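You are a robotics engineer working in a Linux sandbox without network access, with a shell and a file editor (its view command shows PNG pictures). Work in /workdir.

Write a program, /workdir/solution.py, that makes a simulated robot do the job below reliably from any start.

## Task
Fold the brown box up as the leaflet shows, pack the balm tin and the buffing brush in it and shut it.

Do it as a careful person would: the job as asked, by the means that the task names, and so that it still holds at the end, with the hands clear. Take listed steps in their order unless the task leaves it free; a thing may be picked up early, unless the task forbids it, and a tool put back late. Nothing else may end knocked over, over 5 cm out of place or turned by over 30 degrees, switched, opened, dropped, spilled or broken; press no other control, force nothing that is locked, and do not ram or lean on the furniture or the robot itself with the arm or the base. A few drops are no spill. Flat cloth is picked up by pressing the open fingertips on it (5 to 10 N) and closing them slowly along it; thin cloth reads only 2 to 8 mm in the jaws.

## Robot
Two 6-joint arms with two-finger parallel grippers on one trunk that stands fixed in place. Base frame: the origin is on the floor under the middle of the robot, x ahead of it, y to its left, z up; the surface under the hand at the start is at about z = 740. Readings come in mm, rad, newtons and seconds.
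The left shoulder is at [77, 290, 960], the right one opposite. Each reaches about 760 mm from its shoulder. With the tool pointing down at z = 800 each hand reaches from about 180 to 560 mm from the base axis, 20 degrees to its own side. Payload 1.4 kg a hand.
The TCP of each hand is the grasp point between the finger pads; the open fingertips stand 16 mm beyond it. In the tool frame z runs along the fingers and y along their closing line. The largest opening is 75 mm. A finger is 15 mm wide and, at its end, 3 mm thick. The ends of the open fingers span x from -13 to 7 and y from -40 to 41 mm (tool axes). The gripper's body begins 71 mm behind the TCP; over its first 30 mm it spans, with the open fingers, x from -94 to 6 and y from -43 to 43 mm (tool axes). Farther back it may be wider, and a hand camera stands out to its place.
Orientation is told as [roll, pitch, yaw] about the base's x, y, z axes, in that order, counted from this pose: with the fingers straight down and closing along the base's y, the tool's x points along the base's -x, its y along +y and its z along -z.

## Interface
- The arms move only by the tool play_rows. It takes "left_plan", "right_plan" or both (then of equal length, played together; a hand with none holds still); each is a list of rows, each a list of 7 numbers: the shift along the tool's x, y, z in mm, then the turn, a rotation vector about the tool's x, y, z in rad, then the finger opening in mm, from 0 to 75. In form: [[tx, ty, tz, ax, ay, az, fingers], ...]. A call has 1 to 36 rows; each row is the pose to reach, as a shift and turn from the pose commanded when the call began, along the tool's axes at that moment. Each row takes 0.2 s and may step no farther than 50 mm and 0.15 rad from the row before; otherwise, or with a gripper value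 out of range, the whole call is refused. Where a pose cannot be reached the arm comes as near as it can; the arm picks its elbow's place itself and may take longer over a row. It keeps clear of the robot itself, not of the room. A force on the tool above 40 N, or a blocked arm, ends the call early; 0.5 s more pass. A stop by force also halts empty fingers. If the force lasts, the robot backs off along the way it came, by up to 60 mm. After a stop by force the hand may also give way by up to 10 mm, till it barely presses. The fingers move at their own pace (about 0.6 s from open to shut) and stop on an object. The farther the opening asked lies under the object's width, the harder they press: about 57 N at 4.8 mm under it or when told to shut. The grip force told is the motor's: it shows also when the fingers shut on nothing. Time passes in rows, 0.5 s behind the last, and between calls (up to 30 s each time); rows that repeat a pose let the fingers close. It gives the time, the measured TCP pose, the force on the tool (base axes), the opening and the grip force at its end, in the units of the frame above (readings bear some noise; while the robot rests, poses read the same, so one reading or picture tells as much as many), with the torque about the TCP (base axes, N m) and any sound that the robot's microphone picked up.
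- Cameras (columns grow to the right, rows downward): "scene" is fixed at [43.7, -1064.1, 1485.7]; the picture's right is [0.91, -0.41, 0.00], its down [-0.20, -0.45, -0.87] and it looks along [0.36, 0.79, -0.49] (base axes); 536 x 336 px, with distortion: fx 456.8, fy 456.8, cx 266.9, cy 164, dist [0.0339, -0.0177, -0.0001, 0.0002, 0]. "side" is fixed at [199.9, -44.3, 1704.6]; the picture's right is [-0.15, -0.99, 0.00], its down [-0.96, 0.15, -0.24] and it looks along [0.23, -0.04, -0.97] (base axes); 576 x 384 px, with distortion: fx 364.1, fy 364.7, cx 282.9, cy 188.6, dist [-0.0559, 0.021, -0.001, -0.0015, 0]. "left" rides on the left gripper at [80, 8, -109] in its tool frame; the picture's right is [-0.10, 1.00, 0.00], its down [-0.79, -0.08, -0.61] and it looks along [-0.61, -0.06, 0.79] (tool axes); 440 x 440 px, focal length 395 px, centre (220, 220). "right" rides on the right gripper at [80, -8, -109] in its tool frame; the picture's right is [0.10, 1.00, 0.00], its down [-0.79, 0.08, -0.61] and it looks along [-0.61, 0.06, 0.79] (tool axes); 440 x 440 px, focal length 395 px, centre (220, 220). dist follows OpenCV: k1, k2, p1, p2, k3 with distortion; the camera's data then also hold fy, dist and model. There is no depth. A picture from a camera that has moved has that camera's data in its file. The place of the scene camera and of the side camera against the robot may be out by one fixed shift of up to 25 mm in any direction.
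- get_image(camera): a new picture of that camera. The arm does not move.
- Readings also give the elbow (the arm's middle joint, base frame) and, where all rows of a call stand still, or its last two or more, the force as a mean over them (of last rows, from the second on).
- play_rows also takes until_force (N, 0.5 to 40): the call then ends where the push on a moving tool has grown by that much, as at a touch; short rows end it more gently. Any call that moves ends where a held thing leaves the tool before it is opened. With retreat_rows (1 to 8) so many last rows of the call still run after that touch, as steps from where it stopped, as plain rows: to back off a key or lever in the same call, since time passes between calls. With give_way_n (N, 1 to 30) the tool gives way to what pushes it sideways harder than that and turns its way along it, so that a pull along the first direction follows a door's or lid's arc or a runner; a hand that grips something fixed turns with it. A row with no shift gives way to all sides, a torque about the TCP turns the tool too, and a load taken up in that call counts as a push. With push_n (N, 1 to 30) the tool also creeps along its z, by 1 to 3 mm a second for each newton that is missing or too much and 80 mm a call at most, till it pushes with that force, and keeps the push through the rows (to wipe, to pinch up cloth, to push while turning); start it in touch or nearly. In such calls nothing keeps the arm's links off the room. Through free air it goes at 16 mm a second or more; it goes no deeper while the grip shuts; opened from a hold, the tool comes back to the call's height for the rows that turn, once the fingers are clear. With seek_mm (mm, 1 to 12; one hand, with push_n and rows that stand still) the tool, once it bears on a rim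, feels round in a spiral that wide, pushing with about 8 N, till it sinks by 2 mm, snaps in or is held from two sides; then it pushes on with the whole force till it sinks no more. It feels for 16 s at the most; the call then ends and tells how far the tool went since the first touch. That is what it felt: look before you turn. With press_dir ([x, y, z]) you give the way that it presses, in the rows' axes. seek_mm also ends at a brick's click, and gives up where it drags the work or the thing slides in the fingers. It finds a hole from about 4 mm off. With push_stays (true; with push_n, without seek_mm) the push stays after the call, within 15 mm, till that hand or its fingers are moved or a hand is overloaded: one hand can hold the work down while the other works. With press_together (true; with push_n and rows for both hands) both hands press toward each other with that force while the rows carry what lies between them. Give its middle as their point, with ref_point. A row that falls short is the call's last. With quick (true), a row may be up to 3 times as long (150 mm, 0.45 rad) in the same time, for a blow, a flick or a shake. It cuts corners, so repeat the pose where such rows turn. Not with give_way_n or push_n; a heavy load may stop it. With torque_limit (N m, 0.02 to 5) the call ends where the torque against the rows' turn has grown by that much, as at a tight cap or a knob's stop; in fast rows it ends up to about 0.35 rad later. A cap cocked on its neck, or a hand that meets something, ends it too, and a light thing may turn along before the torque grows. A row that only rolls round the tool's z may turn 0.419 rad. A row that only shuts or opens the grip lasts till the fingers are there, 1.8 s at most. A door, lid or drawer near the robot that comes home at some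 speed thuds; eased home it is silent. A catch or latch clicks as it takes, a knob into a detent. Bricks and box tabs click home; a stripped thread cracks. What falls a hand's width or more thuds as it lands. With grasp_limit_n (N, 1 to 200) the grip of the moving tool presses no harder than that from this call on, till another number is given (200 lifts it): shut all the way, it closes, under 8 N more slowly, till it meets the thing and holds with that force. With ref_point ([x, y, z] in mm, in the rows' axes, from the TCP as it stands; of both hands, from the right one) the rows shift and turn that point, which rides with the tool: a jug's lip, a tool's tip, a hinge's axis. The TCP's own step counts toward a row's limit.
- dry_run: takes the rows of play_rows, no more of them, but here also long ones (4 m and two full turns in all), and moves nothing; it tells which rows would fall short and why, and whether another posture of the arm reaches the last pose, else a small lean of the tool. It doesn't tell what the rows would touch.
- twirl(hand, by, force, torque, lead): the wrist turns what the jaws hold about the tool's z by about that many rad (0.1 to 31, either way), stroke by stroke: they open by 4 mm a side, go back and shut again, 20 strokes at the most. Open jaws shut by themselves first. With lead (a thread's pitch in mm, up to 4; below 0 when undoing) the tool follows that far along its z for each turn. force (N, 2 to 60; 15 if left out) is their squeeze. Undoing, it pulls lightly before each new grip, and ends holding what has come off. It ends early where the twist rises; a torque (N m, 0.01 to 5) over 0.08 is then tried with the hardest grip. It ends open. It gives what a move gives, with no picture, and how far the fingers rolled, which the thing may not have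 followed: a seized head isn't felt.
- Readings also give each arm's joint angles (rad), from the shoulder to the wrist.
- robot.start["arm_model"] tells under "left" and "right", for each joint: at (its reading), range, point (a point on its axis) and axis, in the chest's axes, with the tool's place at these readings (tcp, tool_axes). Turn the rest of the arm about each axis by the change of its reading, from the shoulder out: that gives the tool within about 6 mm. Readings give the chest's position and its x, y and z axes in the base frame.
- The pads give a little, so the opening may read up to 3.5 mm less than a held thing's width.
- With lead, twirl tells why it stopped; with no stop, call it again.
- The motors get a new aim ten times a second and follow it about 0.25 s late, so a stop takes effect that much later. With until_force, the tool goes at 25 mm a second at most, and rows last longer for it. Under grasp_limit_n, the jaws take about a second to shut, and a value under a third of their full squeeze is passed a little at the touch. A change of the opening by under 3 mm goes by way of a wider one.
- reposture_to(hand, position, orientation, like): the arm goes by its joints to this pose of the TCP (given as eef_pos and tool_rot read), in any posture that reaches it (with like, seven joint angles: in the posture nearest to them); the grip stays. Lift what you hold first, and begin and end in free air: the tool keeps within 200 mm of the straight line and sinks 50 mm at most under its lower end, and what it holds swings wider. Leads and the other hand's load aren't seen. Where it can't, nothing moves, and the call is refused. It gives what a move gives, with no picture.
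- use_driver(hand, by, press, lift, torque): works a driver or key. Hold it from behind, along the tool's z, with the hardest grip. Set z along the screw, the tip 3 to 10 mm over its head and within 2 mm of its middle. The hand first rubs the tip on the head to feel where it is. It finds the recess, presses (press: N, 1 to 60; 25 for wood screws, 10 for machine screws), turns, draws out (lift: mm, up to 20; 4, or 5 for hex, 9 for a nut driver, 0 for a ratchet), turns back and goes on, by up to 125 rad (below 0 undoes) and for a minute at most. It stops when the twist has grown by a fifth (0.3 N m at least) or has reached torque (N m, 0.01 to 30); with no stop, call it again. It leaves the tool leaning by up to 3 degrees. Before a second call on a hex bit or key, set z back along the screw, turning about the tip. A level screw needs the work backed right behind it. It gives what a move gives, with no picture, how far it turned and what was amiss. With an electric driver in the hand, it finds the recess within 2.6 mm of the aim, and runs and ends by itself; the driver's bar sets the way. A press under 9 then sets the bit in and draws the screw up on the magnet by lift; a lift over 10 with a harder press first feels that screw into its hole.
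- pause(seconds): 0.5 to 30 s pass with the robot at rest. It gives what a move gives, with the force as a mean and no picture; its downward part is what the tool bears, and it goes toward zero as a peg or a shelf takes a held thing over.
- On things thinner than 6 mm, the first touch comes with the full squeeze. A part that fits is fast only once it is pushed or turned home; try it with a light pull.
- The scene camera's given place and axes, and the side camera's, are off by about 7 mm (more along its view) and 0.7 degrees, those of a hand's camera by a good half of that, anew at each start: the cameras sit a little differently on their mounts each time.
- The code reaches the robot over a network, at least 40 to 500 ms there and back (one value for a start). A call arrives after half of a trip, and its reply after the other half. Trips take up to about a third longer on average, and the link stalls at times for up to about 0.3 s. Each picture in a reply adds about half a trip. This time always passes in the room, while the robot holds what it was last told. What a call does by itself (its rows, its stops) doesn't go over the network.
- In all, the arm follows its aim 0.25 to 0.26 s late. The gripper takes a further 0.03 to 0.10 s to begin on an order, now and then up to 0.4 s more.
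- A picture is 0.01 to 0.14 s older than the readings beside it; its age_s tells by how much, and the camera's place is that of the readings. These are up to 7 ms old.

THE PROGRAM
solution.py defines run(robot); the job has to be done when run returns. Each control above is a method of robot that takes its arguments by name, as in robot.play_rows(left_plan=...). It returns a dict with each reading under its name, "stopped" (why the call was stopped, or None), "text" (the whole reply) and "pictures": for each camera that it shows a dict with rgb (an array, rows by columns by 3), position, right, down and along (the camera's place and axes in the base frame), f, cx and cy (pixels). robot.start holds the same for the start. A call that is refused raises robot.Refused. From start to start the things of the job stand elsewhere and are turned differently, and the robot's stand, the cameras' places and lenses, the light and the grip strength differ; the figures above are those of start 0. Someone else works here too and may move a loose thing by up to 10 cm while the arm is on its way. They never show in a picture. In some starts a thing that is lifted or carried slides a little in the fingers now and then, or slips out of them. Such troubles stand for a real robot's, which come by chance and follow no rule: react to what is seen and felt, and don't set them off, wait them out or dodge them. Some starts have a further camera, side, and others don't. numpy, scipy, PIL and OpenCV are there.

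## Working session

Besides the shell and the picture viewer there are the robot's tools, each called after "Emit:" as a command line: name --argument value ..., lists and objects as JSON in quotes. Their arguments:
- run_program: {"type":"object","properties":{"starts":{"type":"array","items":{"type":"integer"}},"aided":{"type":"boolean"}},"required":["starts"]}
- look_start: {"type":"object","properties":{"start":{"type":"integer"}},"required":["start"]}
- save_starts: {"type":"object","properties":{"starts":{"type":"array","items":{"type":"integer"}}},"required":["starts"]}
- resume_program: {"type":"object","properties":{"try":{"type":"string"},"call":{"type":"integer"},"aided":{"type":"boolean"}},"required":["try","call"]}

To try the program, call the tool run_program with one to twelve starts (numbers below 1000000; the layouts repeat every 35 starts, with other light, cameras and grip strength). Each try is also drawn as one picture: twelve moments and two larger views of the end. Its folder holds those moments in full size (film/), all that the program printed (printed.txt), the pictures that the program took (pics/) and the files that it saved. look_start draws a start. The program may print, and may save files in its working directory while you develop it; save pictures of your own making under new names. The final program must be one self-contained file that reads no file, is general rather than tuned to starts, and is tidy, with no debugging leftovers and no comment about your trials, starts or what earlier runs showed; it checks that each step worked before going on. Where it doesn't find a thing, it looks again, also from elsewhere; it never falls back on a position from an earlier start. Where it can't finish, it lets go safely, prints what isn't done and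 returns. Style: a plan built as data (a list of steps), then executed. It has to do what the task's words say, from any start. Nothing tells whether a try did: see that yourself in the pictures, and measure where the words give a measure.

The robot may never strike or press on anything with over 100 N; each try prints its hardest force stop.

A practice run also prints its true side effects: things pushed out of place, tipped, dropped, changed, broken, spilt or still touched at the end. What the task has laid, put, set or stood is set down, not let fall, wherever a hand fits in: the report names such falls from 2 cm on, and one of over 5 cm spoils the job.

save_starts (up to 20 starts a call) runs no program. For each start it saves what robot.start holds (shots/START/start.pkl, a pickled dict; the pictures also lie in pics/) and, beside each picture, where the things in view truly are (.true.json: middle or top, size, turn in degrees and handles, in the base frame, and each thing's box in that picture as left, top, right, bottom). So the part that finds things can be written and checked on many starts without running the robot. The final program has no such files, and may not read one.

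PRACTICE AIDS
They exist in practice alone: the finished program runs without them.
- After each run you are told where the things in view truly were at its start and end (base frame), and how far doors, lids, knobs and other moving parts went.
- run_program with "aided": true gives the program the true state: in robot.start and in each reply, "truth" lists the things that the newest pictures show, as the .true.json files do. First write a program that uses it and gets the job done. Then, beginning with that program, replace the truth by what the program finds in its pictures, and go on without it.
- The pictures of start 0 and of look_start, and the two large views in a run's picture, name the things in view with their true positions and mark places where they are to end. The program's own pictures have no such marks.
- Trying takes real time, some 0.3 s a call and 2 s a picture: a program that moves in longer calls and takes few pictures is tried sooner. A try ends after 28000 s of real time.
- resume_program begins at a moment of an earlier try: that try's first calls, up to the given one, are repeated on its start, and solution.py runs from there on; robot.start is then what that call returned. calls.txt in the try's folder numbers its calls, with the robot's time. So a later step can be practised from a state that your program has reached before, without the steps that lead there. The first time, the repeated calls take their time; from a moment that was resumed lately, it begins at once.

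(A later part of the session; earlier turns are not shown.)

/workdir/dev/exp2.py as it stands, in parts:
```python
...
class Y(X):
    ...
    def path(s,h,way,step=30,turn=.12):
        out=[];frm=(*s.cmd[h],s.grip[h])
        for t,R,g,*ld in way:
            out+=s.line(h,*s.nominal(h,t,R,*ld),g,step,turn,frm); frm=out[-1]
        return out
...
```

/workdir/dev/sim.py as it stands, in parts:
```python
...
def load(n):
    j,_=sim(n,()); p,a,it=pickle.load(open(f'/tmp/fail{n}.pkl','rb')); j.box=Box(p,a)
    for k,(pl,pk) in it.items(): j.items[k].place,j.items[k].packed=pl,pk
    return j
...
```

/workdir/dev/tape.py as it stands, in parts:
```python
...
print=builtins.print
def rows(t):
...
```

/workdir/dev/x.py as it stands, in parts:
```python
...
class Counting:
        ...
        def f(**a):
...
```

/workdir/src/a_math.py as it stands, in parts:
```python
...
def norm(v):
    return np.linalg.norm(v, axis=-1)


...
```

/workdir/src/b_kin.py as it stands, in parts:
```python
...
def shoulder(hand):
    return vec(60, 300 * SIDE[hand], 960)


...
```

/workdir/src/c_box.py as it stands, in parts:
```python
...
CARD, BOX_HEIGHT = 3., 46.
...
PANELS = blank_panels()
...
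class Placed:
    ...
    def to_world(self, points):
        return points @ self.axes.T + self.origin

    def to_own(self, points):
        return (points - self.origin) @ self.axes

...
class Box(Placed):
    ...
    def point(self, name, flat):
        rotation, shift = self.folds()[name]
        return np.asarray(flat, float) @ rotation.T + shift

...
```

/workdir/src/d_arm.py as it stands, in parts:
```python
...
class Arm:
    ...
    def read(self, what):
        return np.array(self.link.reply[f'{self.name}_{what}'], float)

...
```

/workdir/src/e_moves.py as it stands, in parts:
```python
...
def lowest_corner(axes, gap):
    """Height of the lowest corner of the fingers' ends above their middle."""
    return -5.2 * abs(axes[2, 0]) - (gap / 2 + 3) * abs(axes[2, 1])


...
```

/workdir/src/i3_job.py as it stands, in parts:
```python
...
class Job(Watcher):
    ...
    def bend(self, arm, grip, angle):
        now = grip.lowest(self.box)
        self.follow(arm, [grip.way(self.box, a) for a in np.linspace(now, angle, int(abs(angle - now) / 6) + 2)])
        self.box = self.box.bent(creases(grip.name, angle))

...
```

```bash
cd /workdir; export OMP_NUM_THREADS=1 OPENBLAS_NUM_THREADS=1; cat > /tmp/q.py <<'E'
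import sys; sys.argv=['x']
exec(open('/workdir/dev/tape.py').read().split("if __name__")[0])
import os
out=[]
for d in sorted(glob.glob('/workdir/runs/08[67]*')):
    t=os.path.basename(d)
    try: S=rows(t)
    except Exception as e: continue
    T=S['tape']
    for i,e in enumerate(T):
        if e['who'][0]=='close_in' and T[i-1]['who'][0]=='track':
            h=e['hand']; title=[l for l in S['log'][:e['log']] if l.startswith(('fold','slide','raise'))][-1]
            name=[n for n in PANELS if n in title and n!='lid']
            if not name or 'ear' in title: continue
            name=name[0]; P=PANELS[name]; p=T[i-1]; B=T[i-3]['B']; a=B.bend(name)
            if a>60: continue
            tip,R=p[h][:2]; z=R[:,2]
            slope=np.degrees(np.arctan2(-z[2],-z@P.outward)); pitch=np.degrees(np.arcsin(z@P.along))
            r=norm((B.to_world(tip)-shoulder(h))[:2]); flip=np.sign(R[2,0])
            lo=tip[2]+lowest_corner(R,p[h][3]); s=np.sign(R[2,1]); f=tip-s*R[:,1]*p[h][3]/2
            edge=B.point(name,P.hinge+P.length*P.outward)
            f2=T[i-2][h][0]-s*T[i-2][h][1][:,1]*T[i-2][h][3]/2
            out.append((abs(e[h][3]-CARD)>2.1,a,f"{t[1:3]}_{t[9:]} {e['n']} {h[0]} {title[:5]} {''.join(w[0] for w in name.split())} a{a:.0f} sl{slope:.0f} p{pitch:.0f} r{r:.0f} ez{edge[2]:.0f} near{(f2-edge)@P.outward:.0f},{f2[2]:.0f} in{(f-edge)@P.outward:.0f},{f[2]:.0f} low{lo:.0f} Fz{p[h][2][2]:.0f} mv{norm(B.to_own(p['B'].origin)):.0f},{norm(B.to_own(e['B'].origin)):.0f} g{e[h][3]:.1f} lid{B.bend('lid'):.0f},{B.bend('back wall'):.0f}"))
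print(len(out),sum(o[0] for o in out))
for o in sorted(out):
    if o[0] or o[1]<27 and o[2].startswith('87'): print('MISS'*int(o[0]),o[2])
E
python3 /tmp/q.py | awk 'NR==1 || /MISS/ || NR%2==0'
```

```text
133 10
 87_100 671 r raise bw a0 sl78 p1 r326 ez2 near81,45 in76,25 low24 Fz3 mv0,0 g2.3 lid0,0
 87_42 584 r raise bw a0 sl78 p2 r366 ez2 near83,46 in79,23 low22 Fz1 mv0,0 g1.9 lid0,0
 87_64 759 r raise bw a0 sl90 p2 r448 ez2 near81,45 in80,24 low24 Fz2 mv0,0 g2.0 lid0,0
 87_64 714 r fold  f a16 sl34 p0 r311 ez11 near5,13 in1,4 low2 Fz2 mv0,10 g1.7 lid0,0
 87_85 547 r fold  f a18 sl35 p0 r348 ez13 near6,10 in1,6 low3 Fz1 mv0,10 g1.9 lid0,0
 87_85 94 r slide ls a19 sl35 p0 r349 ez16 near7,12 in-0,5 low3 Fz4 mv0,5 g2.0 lid0,0
 87_42 187 r fold  ls a20 sl45 p-39 r429 ez16 near2,15 in-0,8 low4 Fz2 mv0,5 g2.4 lid-0,-1
 87_60 195 r fold  ls a20 sl34 p-12 r398 ez17 near7,13 in-0,4 low1 Fz1 mv0,4 g1.8 lid0,0
 87_85 155 r fold  rs a21 sl44 p39 r467 ez17 near0,13 in2,12 low8 Fz2 mv0,11 g1.7 lid-0,0
 87_40 221 r fold  rs a22 sl35 p-13 r313 ez18 near6,13 in-1,7 low4 Fz2 mv0,4 g2.1 lid0,0
 87_64 643 r fold  rw a22 sl46 p13 r382 ez15 near3,9 in1,7 low4 Fz-2 mv0,5 g2.1 lid0,0
 87_85 502 r fold  lw a22 sl46 p-24 r339 ez14 near6,12 in4,8 low4 Fz2 mv0,9 g1.8 lid-0,-0
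 87_100 195 l slide rs a23 sl56 p42 r510 ez19 near5,14 in2,8 low3 Fz1 mv0,11 g4.2 lid-0,0
 87_64 658 r fold  lw a23 sl35 p-25 r379 ez16 near6,11 in3,7 low3 Fz-1 mv0,2 g2.3 lid0,0
 87_38 122 r fold  rs a24 sl56 p26 r412 ez19 near4,14 in3,6 low3 Fz2 mv0,8 g2.7 lid0,-0
 87_100 638 r fold  f a24 sl34 p-1 r305 ez16 near4,14 in-4,8 low5 Fz2 mv0,9 g2.0 lid0,-0
 87_40 620 r fold  rw a25 sl45 p13 r334 ez16 near5,11 in-0,4 low1 Fz-1 mv0,3 g2.1 lid0,-0
 87_38 560 r fold  lw a27 sl46 p-12 r352 ez17 near7,13 in1,7 low4 Fz0 mv0,4 g2.1 lid0,-0
MISS 87_43 94 r fold  ls a19 sl57 p-39 r472 ez16 near8,13 in4,8 low4 Fz2 mv0,15 g5.8 lid-0,0
MISS 87_60 579 r fold  rw a20 sl46 p26 r373 ez13 near5,12 in2,7 low3 Fz2 mv0,9 g0.0 lid0,0
MISS 86_39 548 r fold  f a20 sl57 p-0 r318 ez14 near7,14 in6,6 low5 Fz2 mv0,10 g5.4 lid0,0
MISS 87_38 533 r fold  rw a20 sl45 p26 r352 ez14 near5,13 in1,6 low3 Fz3 mv0,7 g0.0 lid0,0
MISS 87_60 568 r fold  rw a20 sl46 p13 r391 ez14 near5,11 in-1,4 low1 Fz-2 mv0,5 g0.2 lid0,0
MISS 86_35 916 r fold  rw a22 sl57 p12 r358 ez15 near7,15 in3,7 low4 Fz1 mv0,10 g5.4 lid-0,0
MISS 86_35 928 r fold  rw a23 sl57 p12 r350 ez15 near8,13 in4,6 low3 Fz2 mv0,9 g5.5 lid-0,0
MISS 87_38 509 r fold  lw a26 sl56 p-13 r354 ez17 near5,13 in2,7 low4 Fz2 mv0,15 g5.5 lid0,0
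MISS 87_38 521 r fold  lw a27 sl57 p-12 r329 ez18 near9,12 in4,5 low2 Fz2 mv0,11 g5.8 lid0,0
MISS 87_100 562 r fold  lw a27 sl57 p-13 r365 ez18 near2,12 in-2,7 low4 Fz2 mv0,9 g5.6 lid-0,0
```

```bash
cd /workdir; export OMP_NUM_THREADS=1 OPENBLAS_NUM_THREADS=1; tail -12 runs/087_start85/log.txt; python3 - <<'E'
import pickle,numpy as np
L=pickle.load(open('/workdir/dev/layouts.pkl','rb'))
for k,v in L.items():
    r=lambda p:min(np.hypot(p[0]-60,p[1]-s*300) for s in(1,-1))
    def rel(p,yaw):
        s=min((1,-1),key=lambda s:np.hypot(p[0]-60,p[1]-s*300)); return (yaw-np.degrees(np.arctan2(p[1]-s*300,p[0]-60))+90)%180-90
    if max(r(v[4]),r(v[5]))>540: print(k,'tin',np.round(v[4][:2]),round(r(v[4])),'brush',np.round(v[5][:2]),round(r(v[5])),round(rel(v[5],v[6])))
S=pickle.load(open('/workdir/runs/087_start85/store.pkl','rb'))
p=None
for e in S['tape']:
    if e['items']!=p: p=e['items']; print(e['n'],p)
print(L[15])
E
sed -n '/^class Item/,/^$/p;/^class Item/,$p' src/c_box.py | head -70; cat dev/sim.py
```

```text
fold flap R 1.0/1.0
 #55 c555 [ 546. -169.] 145 89 89 | 87 88 94 96 | 89 85 95 | 0 0 | 92 92 65 ck2  
slide right right side to [446. -19.] -145 goal [446. -19.] -145 cost 769 of 1725
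 #57 c568 [464. -23.] -146 88 90 | 87 88 94 96 | 88 85 95 | 0 0 | 92 92 66 ck2  
slide right right side to [439. -98.] -146 goal [439. -98.] -146 cost 590 of 1823
 #59 c581 [ 436. -101.] -146 87 90 | 87 88 93 96 | 88 85 95 | 0 0 | 91 93 66 ck2  
raise lid and back wall R 0.9/0.7
 #61 c604 [ 437. -104.] -146 88 91 | 87 88 93 96 | 89 85 95 | 30 5 | 92 92 65 ck2  ! l+5
pack tin L 1.0/0.8
 #62 c624 [ 437. -103.] -146 88 90 | 87 88 93 95 | 90 85 95 | 31 5 | 92 93 66 ck2  ! l+5
Trouble('there is no place on the table from which to pack the brush') [('run', 2792), ('main', 2814), ('complete', 2281)] []
end t 1550.0 cpu 1720 tin [366. 123.] 354 brush [637.  54.] 627 42
2 tin [473. -17.] 501 brush [595.  -9.] 609 11
4 tin [452.  48.] 466 brush [592. -42.] 591 -55
7 tin [518.  70.] 513 brush [557. -80.] 544 -68
8 tin [328. 111.] 328 brush [579.  92.] 559 38
9 tin [467. 187.] 422 brush [631. 161.] 588 -53
10 tin [487. -28.] 506 brush [607. -11.] 619 -67
11 tin [588.  85.] 570 brush [467. 132.] 440 73
13 tin [693. 111.] 661 brush [543.  93.] 525 14
14 tin [370.  50.] 398 brush [640.  42.] 635 37
15 tin [422. 124.] 403 brush [716.  70.] 695 -8
16 tin [621. -57.] 611 brush [483.  68.] 482 -75
20 tin [426.  -7.] 469 brush [651. 103.] 623 25
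24 tin [466.  91.] 457 brush [603.  75.] 588 -21
25 tin [396. 131.] 376 brush [603.  63.] 592 30
28 tin [530.  25.] 545 brush [441.   4.] 482 -75
29 tin [440.  83.] 438 brush [605.  86.] 586 -54
30 tin [374. 144.] 351 brush [567.  47.] 567 -10
32 tin [402.  74.] 410 brush [574. -15.] 588 -32
33 tin [324.  51.] 363 brush [578. -16.] 591 -17
1 {'tin': [422.0, 124.0, 752.0], 'brush': [716.0, 70.0, 754.0]}
612 {'tin': [422.0, 125.0, 753.0], 'brush': [716.0, 70.0, 754.0]}
613 {'tin': [425.0, 123.0, 809.0], 'brush': [716.0, 70.0, 754.0]}
614 {'tin': [465.0, -80.0, 820.0], 'brush': [716.0, 70.0, 754.0]}
617 {'tin': [460.0, -72.0, 800.0], 'brush': [716.0, 70.0, 754.0]}
618 {'tin': [464.0, -76.0, 800.0], 'brush': [716.0, 70.0, 754.0]}
619 {'tin': [466.0, -78.0, 755.0], 'brush': [716.0, 70.0, 754.0]}
(np.float64(356.0), np.float64(184.0), [518.0, -192.0, 741.0], -4.0, [422.0, 124.0, 752.0], [716.0, 70.0, 754.0], -27.0)
class Item(Placed):
class Item(Placed):
    """A thing to pack: a block, or a disc if it is as wide as long."""
    """A thing to pack: a block, or a disc if it is as wide as long."""


    def __init__(self, name, size):
        self.name, self.size = name, vec(*size)
        self.round = size[0] == size[1]
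        self.packed = False

    def held_by(self, gap):
        return min(self.size) - 5 < gap < self.size[1] + 6

    def outline(self, count=24):
        c, s = cos_sin(np.arange(count) * 360 / count)
        power = 1 if self.round else .25
        return np.c_[np.sign(c) * abs(c) ** power, np.sign(s) * abs(s) ** power, 0 * c] * self.size / 2

    def cloud(self):
        rim = self.outline()
        return np.vstack([rim * shrink + height * self.size[2] * UP
                          for shrink, height in ((1, 0), (1, .5), (1, 1), (.5, 1))])
"""kinematic dry run of the plan: perfect arms, the box does what the steps expect"""
import sys,pickle,glob
exec(''.join(open(f).read() for f in sorted(glob.glob('/workdir/src/*.py'))+['/workdir/dev/x.py']))
import builtins
LAY=pickle.load(open('/workdir/dev/layouts.pkl','rb')); ROOMS=pickle.load(open('/workdir/dev/rooms.pkl','rb'))
class Fake:
    class Refused(Exception): pass
    def __init__(s,n):
        s.start=pickle.load(open(f'/workdir/shots/{n}/start.pkl','rb')); s.r=dict(s.start); s.r['stopped']=None; s.r['text']=''; s.n=0; s.job=None
    def pause(s,seconds): s.n+=1; s.r['time']+=seconds; return s.r
    def play_rows(s,**k):
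        s.n+=1
        for h in SIDE:
            if h+'_plan' in k:
                P=np.array(k[h+'_plan']); p=np.array(s.r[h+'_eef_pos']); R=Rotation.from_euler('xyz',s.r[h+'_tool_rot']).as_matrix()@HAND_DOWN
                pp=p+P[:,:3]@R.T; RR=R@turn(P[:,3:6]); q=solve(h,pp,RR)
                if joint_room(q).min()<-.02: print('   ROW OUT OF RANGE',h,joint_room(q).min().round(2))
                s.r[h+'_joint angles']=np.insert(q[-1],2,0); s.r[h+'_eef_pos']=pp[-1]; s.r[h+'_tool_rot']=Rotation.from_matrix(RR[-1]@HAND_DOWN.T).as_euler('xyz'); g=P[-1,6]; old=s.r[h+'_finger_gap']
                s.r[h+'_finger_gap']=g if g>0 else 62 if k.get('grasp_limit_n') in(12,18) else s.packing or 2.; s.r['time']+=.2*len(P)+.6
        return s.r
class S(Job):
    def look(s,watched=()):
        s.link.robot.packing=False; s.guesses=()
        if 'inner wall' in watched and s.box.bend('inner wall')>150: s.link.clicks+=2
        print(f'  look t{s.link.reply["time"]:.0f} c{time.process_time()-s.t0:.0f}',show(s.box))
    def glance(s,arm): pass
    def glance_at(s,arm,item): s.link.robot.packing=item.size[1]
    def see_packed(s,*a): pass
    def glance_at_box(s,arm): pass
    def recover(s):
        if 'each other' not in _LOG[-1]: raise SystemError(_LOG[-1])
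def sim(n,stages=range(9),angles=None):
    f=Fake(n); f.packing=False; j=S(f); xe,yl,c,yaw,tin,br,by=LAY[n]; j.t0=time.process_time()
    j.bench=Room(*ROOMS[n]); j.mapped=True; j.box=Box((*c[:2],np.radians(yaw)),angles); j.items['tin'].place=vec(*tin[:2],0); j.items['brush'].place=vec(*br[:2],np.radians(by))
    _LOG.clear(); ok='ok'
    if stages:
        for a in j.arms.values(): j.park(a)
    try:
        for k,(title,chains) in enumerate(PLAN):
            if k in stages: j.complete(chains)
    except (Trouble,SystemError) as e: ok=str(e); pickle.dump((j.box.place,j.box.angles,{k:(i.place,i.packed) for k,i in j.items.items()}),open(f'/tmp/fail{n}.pkl','wb'))
    return j,ok
def load(n):
    j,_=sim(n,()); p,a,it=pickle.load(open(f'/tmp/fail{n}.pkl','rb')); j.box=Box(p,a)
    for k,(pl,pk) in it.items(): j.items[k].place,j.items[k].packed=pl,pk
    return j
def fromrun(run,k=-1):
    n=int(run.split('start')[1]); j,_=sim(n%35,()); T=pickle.load(open(f'/workdir/runs/{run}/store.pkl','rb')); r=[r for r in T['records'] if r['kind']=='look' and (k<0 or r['call']<k)][-1]
    j.bench=Room(*T['room']); j.box=Box(*r['got'][1:]); j.link.clicks=r['after'][4]
    for h,a in j.arms.items(): a.cal=T['cal'][h]
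    for nm,(_,p,pk) in r['after'][2].items(): j.items[nm].place,j.items[nm].packed=p,pk
    return j
def plot(j,extra=None):
    im=np.zeros((400,500,3),np.uint8); P=lambda p:(int(250-p[1]*.4),int(390-p[0]*.4)); r=j.room()
    for m,c in((r.top,(60,90,40)),(r.low,(0,0,160)),(r.tall,(200,200,200))):
        for p in CELLS[m]: cv2.circle(im,P(p),2,c,-1)
    for p in j.box.to_world(j.box.cloud()): cv2.circle(im,P(p),1,(90,170,220),-1)
    for h in SIDE: cv2.circle(im,P(shoulder(h)),12,(255,255,255),1); cv2.circle(im,P(shoulder(h)),192,(90,90,90),1)
    for p in extra if extra is not None else (): cv2.circle(im,P(p),1,(255,255,0),-1)
    return im
if __name__=='__main__':
    for n in map(int,[a for a in sys.argv[1:] if a!='-v']):
        j,ok=sim(n); open(f'/tmp/sim{n}.txt','w').write('\n'.join(_LOG))
        if '-v' in sys.argv: builtins.print('\n'.join(_LOG))
        builtins.print(n,ok,'slides',sum(l.startswith('slide') for l in _LOG),'asides',sum(l.startswith('set the') for l in _LOG),show(j.box)[:18],'calls',j.link.robot.n,'cpu',round(time.process_time()-j.t0),flush=True)
```

```bash
cd /workdir; grep -n "^def \|^class " src/h_vision.py; sed -n '/^def item_/,$p' src/h_vision.py | head -120; sed -n '/^class Placed/,/^class Item/p' src/c_box.py
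```

```text
6:def colour_balanced(rgb):
13:class View:
96:def panel_corners(box):
103:def rim_samples():
117:def rim(box, step=0.):
123:def silhouette(view, box):
137:def find_edges(view, pixels, normals, reach):
151:class Fit:
249:def places_around(place, distance, degrees, stride):
254:def overlaps(views, box, places):
262:def best_place(views, box, distance, degrees, stride):
272:def likely_places(views, box, count):
289:def covered(views, box):
295:def scan_creases(views, box, names, least_gain):
308:def from_above(views, images, cells, height):
314:def largest_part(mask):
319:def map_room(views, things):
333:def item_pixels(view, item, box, scale):
348:def find_item(views, item, box, room, near=None, within=190.):
377:def bare_bench(views, item):
389:def find_finger_corner(view, pixel):
403:class Sighting:
418:def calibrate(arms, sightings, box):
def item_pixels(view, item, box, scale):
    """Which pixels have the item's colour, and which show something else. Dark ones say nothing, nor does card
    that stands higher than the item."""
    folds = box.folds()
    panels = [points @ folds[name][0].T + folds[name][1] for name, points in PANEL_POINTS.items()]
    high = view.drawn(box.to_world(points[points[:, 2] > 20]) for points in panels if points[:, 2].max() > 25)
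    card, high = (cv2.dilate(mask, np.ones((5, 5))) > 0 for mask in (view.drawn(panel_corners(box)), high))
    if item.round:
        own = cv2.morphologyEx(np.uint8(view.red), cv2.MORPH_CLOSE, np.ones((2 * int(5 * scale) + 1,) * 2)) > 0
        return own, (view.green | view.tan & ~high) & ~own
    on_card = view.tan & card
    redder = view.redness - (np.median(view.redness[on_card]) if on_card.sum() > 500 else np.inf)
    return view.tan & ~card | on_card & (redder > .07), view.green | view.red | on_card & ~high & (redder < .03)


def find_item(views, item, box, room, near=None, within=190.):
    """The place where the item's coloured part fits the pictures best, and how well from 0 to 1."""
    size = 2.5
    low, high = (vec(170, -700), vec(830, 700)) if near is None else (near[:2] - within - 70, near[:2] + within + 70)
    cells = grid(*(np.arange(a, b, size) for a, b in zip(low, high)))
    votes, weights = 0, 0
    for view in views:
        scale = view.scale(vec(*(low + high) / 2, TABLE)).clip(.2, 1.5)
        own, other = (np.array([from_above([view], [pixels * view.seen], cells, item.size[2] - depth)[0]
                                for depth in (2, 10)]) for pixels in item_pixels(view, item, box, scale))
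        votes += scale * (own.min(0) - other.max(0))
        weights += scale * (own.min(0) + other.max(0))
    match = np.float32(votes / np.maximum(weights, .2))
    allowed = (room.on_top(cells) > 0) & (look_up(room.from_tall, cells) > 0)
    if near is not None:
        allowed &= norm(cells - near[:2]) < within
    offsets = grid(*[np.arange(-28, 29) * size] * 2)
    best = -1., None
    for yaw in [0.] if item.round else np.radians(np.arange(0, 180, 3)):
        outline = item.outline() @ about(2, yaw).T
        body, ring = inside(outline, offsets), inside(outline, offsets, 14) & ~inside(outline, offsets)
        template = cv2.GaussianBlur(np.float32(body / body.sum() - ring / ring.sum()), (0, 0), 1.2)
        scores = np.where(allowed, cv2.filter2D(match, -1, template, borderType=cv2.BORDER_CONSTANT), -1)
        scores /= 2 * template[body].sum()
        if scores.max() > best[0]:
            best = scores.max(), vec(*cells.reshape(-1, 2)[np.argmax(scores)], yaw)
    return best[1], best[0]


def bare_bench(views, item):
    """Whether a view shows only the bench's green where the item was."""
    middle = item.to_world(item.outline() / 2 + item.size[2] * .7 * UP)
    return any(view.at(view.green * view.seen, view.project(middle)).mean() > .8 for view in views)


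# ---------------------------------------------------------------- calibrating the arms on the flat blank

FINGER_CORNERS = np.array([[6.5, -39, 15.5], [6.5, 39, 15.5]])    # of the open fingers, on the camera's side
POSE_NOISE = np.diag([.6] * 3 + [2.] * 3) ** 2                    # what no calibration explains, in mm and mrad


def find_finger_corner(view, pixel):
    """The end of the dark finger that points up to near this pixel, if it stands out against its background."""
    left, top = np.int32(pixel) - 20
    window = cv2.resize(view.brightness[top:top + 46, left:left + 40], None, fx=4, fy=4)
    light, dark = np.median(window[:16]), np.percentile(window[-24:], 8)
    finger = ndimage.label(window < (light + dark) / 2)[0]
    finger = finger == np.argmax(np.bincount(finger[-1], minlength=2)[1:]) + 1
    widths = np.r_[finger.sum(1), [0] * 40]
    end = np.argmax(widths >= 8)
    if light - dark < 45 or end < 8 or not 14 < widths[end + 10] < 48 or not 24 < widths[end + 36] < 84:
        return np.full(2, np.nan)
    return vec(left + (np.flatnonzero(finger[end + 8]).mean() + .5) / 4 - .5, top + end / 4 - .5)


class Sighting:
    """Where a hand's camera was, if the blank lies as given, and the weights of that shift and turn."""

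    def __init__(self, view, box, reaches):
        fit = Fit([view], box, [1e-3] * 3, {}, [(15, 40)]).run(reaches)
        self.view, self.box = fit.view(0), box
        spread = np.linalg.inv(fit.information + np.diag(fit.spreads ** -2.))[3:9, 3:9] + POSE_NOISE
        self.weights = np.linalg.cholesky(np.linalg.inv(spread)).T

    def errors(self, box, position, axes):
        """Of a camera pose, with the blank at another place."""
        position, axes = self.box.to_world(box.to_own(position)), self.box.axes @ box.axes.T @ axes
        return self.weights @ np.r_[position - self.view.position, 1000 * turn_vector(axes @ self.view.axes.T)]


def calibrate(arms, sightings, box):
    """Sets the calibration of both arms, and returns the blank at the place that goes with it."""
    fingers = []
    for arm in arms.values():
        views = [sighting.view for sighting in sightings if sighting.view.camera == arm.name]
        for corner in FINGER_CORNERS:
            found = np.array([find_finger_corner(view, view.posed(*arm.mount).project(corner)) for view in views])
            if np.isfinite(found[:, 0]).sum() > 1:
                fingers.append((arm, views[0], corner, np.nanmedian(found, 0)))

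    def unknowns(x):
        return (box.at(box.place + x[:3] * vec(1, 1, .005)),
                dict(zip(arms, CAL_MEAN + x[3:].reshape(2, -1) * CAL_SPREAD)))

    def errors(x):
        placed, cals = unknowns(x)
        rows = [x[3:], x[:3] / 30]
        for sighting in sightings:
            name = sighting.view.camera
            rows.append(sighting.errors(placed, *arms[name].true_camera(sighting.view.q, cals[name])))
        rows += [(view.posed(*arm.true_mount(cals[arm.name])).project(corner) - pixel) / .4
                 for arm, view, corner, pixel in fingers]
        return np.concatenate(rows)

    x = np.concatenate([[0, 0, 0]] + [(arm.cal - CAL_MEAN) / CAL_SPREAD for arm in arms.values()])
    for loss in ('soft_l1', 'cauchy'):
        x = least_squares(errors, x, loss=loss, f_scale=2.5, ftol=1e-3).x
    box, cals = unknowns(x)
    for name, arm in arms.items():
        arm.cal = cals[name]
    return box


class Placed:
    """Something that stands on the table at a place (x, y, yaw)."""

    place = None

    @property
    def origin(self):
        return vec(*self.place[:2], TABLE)

    @property
    def axes(self):
        return about(2, self.place[2])

    def to_world(self, points):
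        return points @ self.axes.T + self.origin

    def to_own(self, points):
        return (points - self.origin) @ self.axes

    def place_of(self, own):
        """The place on the table of something that lies at a place in this thing's axes."""
        return vec(*self.to_world(own)[:2], self.place[2] + own[2])

    def at(self, place):
        moved = copy.copy(self)
        moved.place = np.array(place, float)
        return moved


class Box(Placed):
    """The box's place and the angle of each crease in degrees."""

    def __init__(self, place, angles=None):
        self.place = np.array(place, float)
        self.angles = {name: 0. for name in PANELS}
        self.angles.update(angles or {})

    def bent(self, angles):
        return Box(self.place, {**self.angles, **angles})

    def relaxed(self):
        """The table keeps all but the ears from bending backwards, and a wall that isn't locked springs open."""
        most = {'wall top': 48., 'inner wall': 68.} if self.angles['front wall'] < LOCKED else {}
        return self.bent({name: np.clip(self.angles[name], 0., most.get(name)) for name in OUTER_CREASES})

    def bend(self, name):
        return sum(self.angles[crease] for crease in creases(name, 0))

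    def holds(self, item):
        within = inside(PANELS['base'].outline, self.to_own(item.to_world(item.outline()))).all()
        return within and self.angles['front wall'] > LOCKED

    def folds(self):
        """For each panel the rotation and shift that take it from the flat blank to where it is now."""
        folds = {None: (np.eye(3), np.zeros(3))}
        for name, panel in PANELS.items():
            rotation, shift = folds[panel.parent]
            own = panel.turned(self.angles[name])
            folds[name] = rotation @ own, shift + rotation @ (panel.hinge - own @ panel.hinge)
        return folds

    def point(self, name, flat):
        rotation, shift = self.folds()[name]
        return np.asarray(flat, float) @ rotation.T + shift

    def cloud(self, without=()):
        """Points all over the card in the box's axes, less the named panels and what hangs on them."""
        folds = self.folds()
        return np.vstack([points @ folds[name][0].T + folds[name][1]
                          for name, points in PANEL_POINTS.items() if not hangs_on(name, without)])


class Item(Placed):
```

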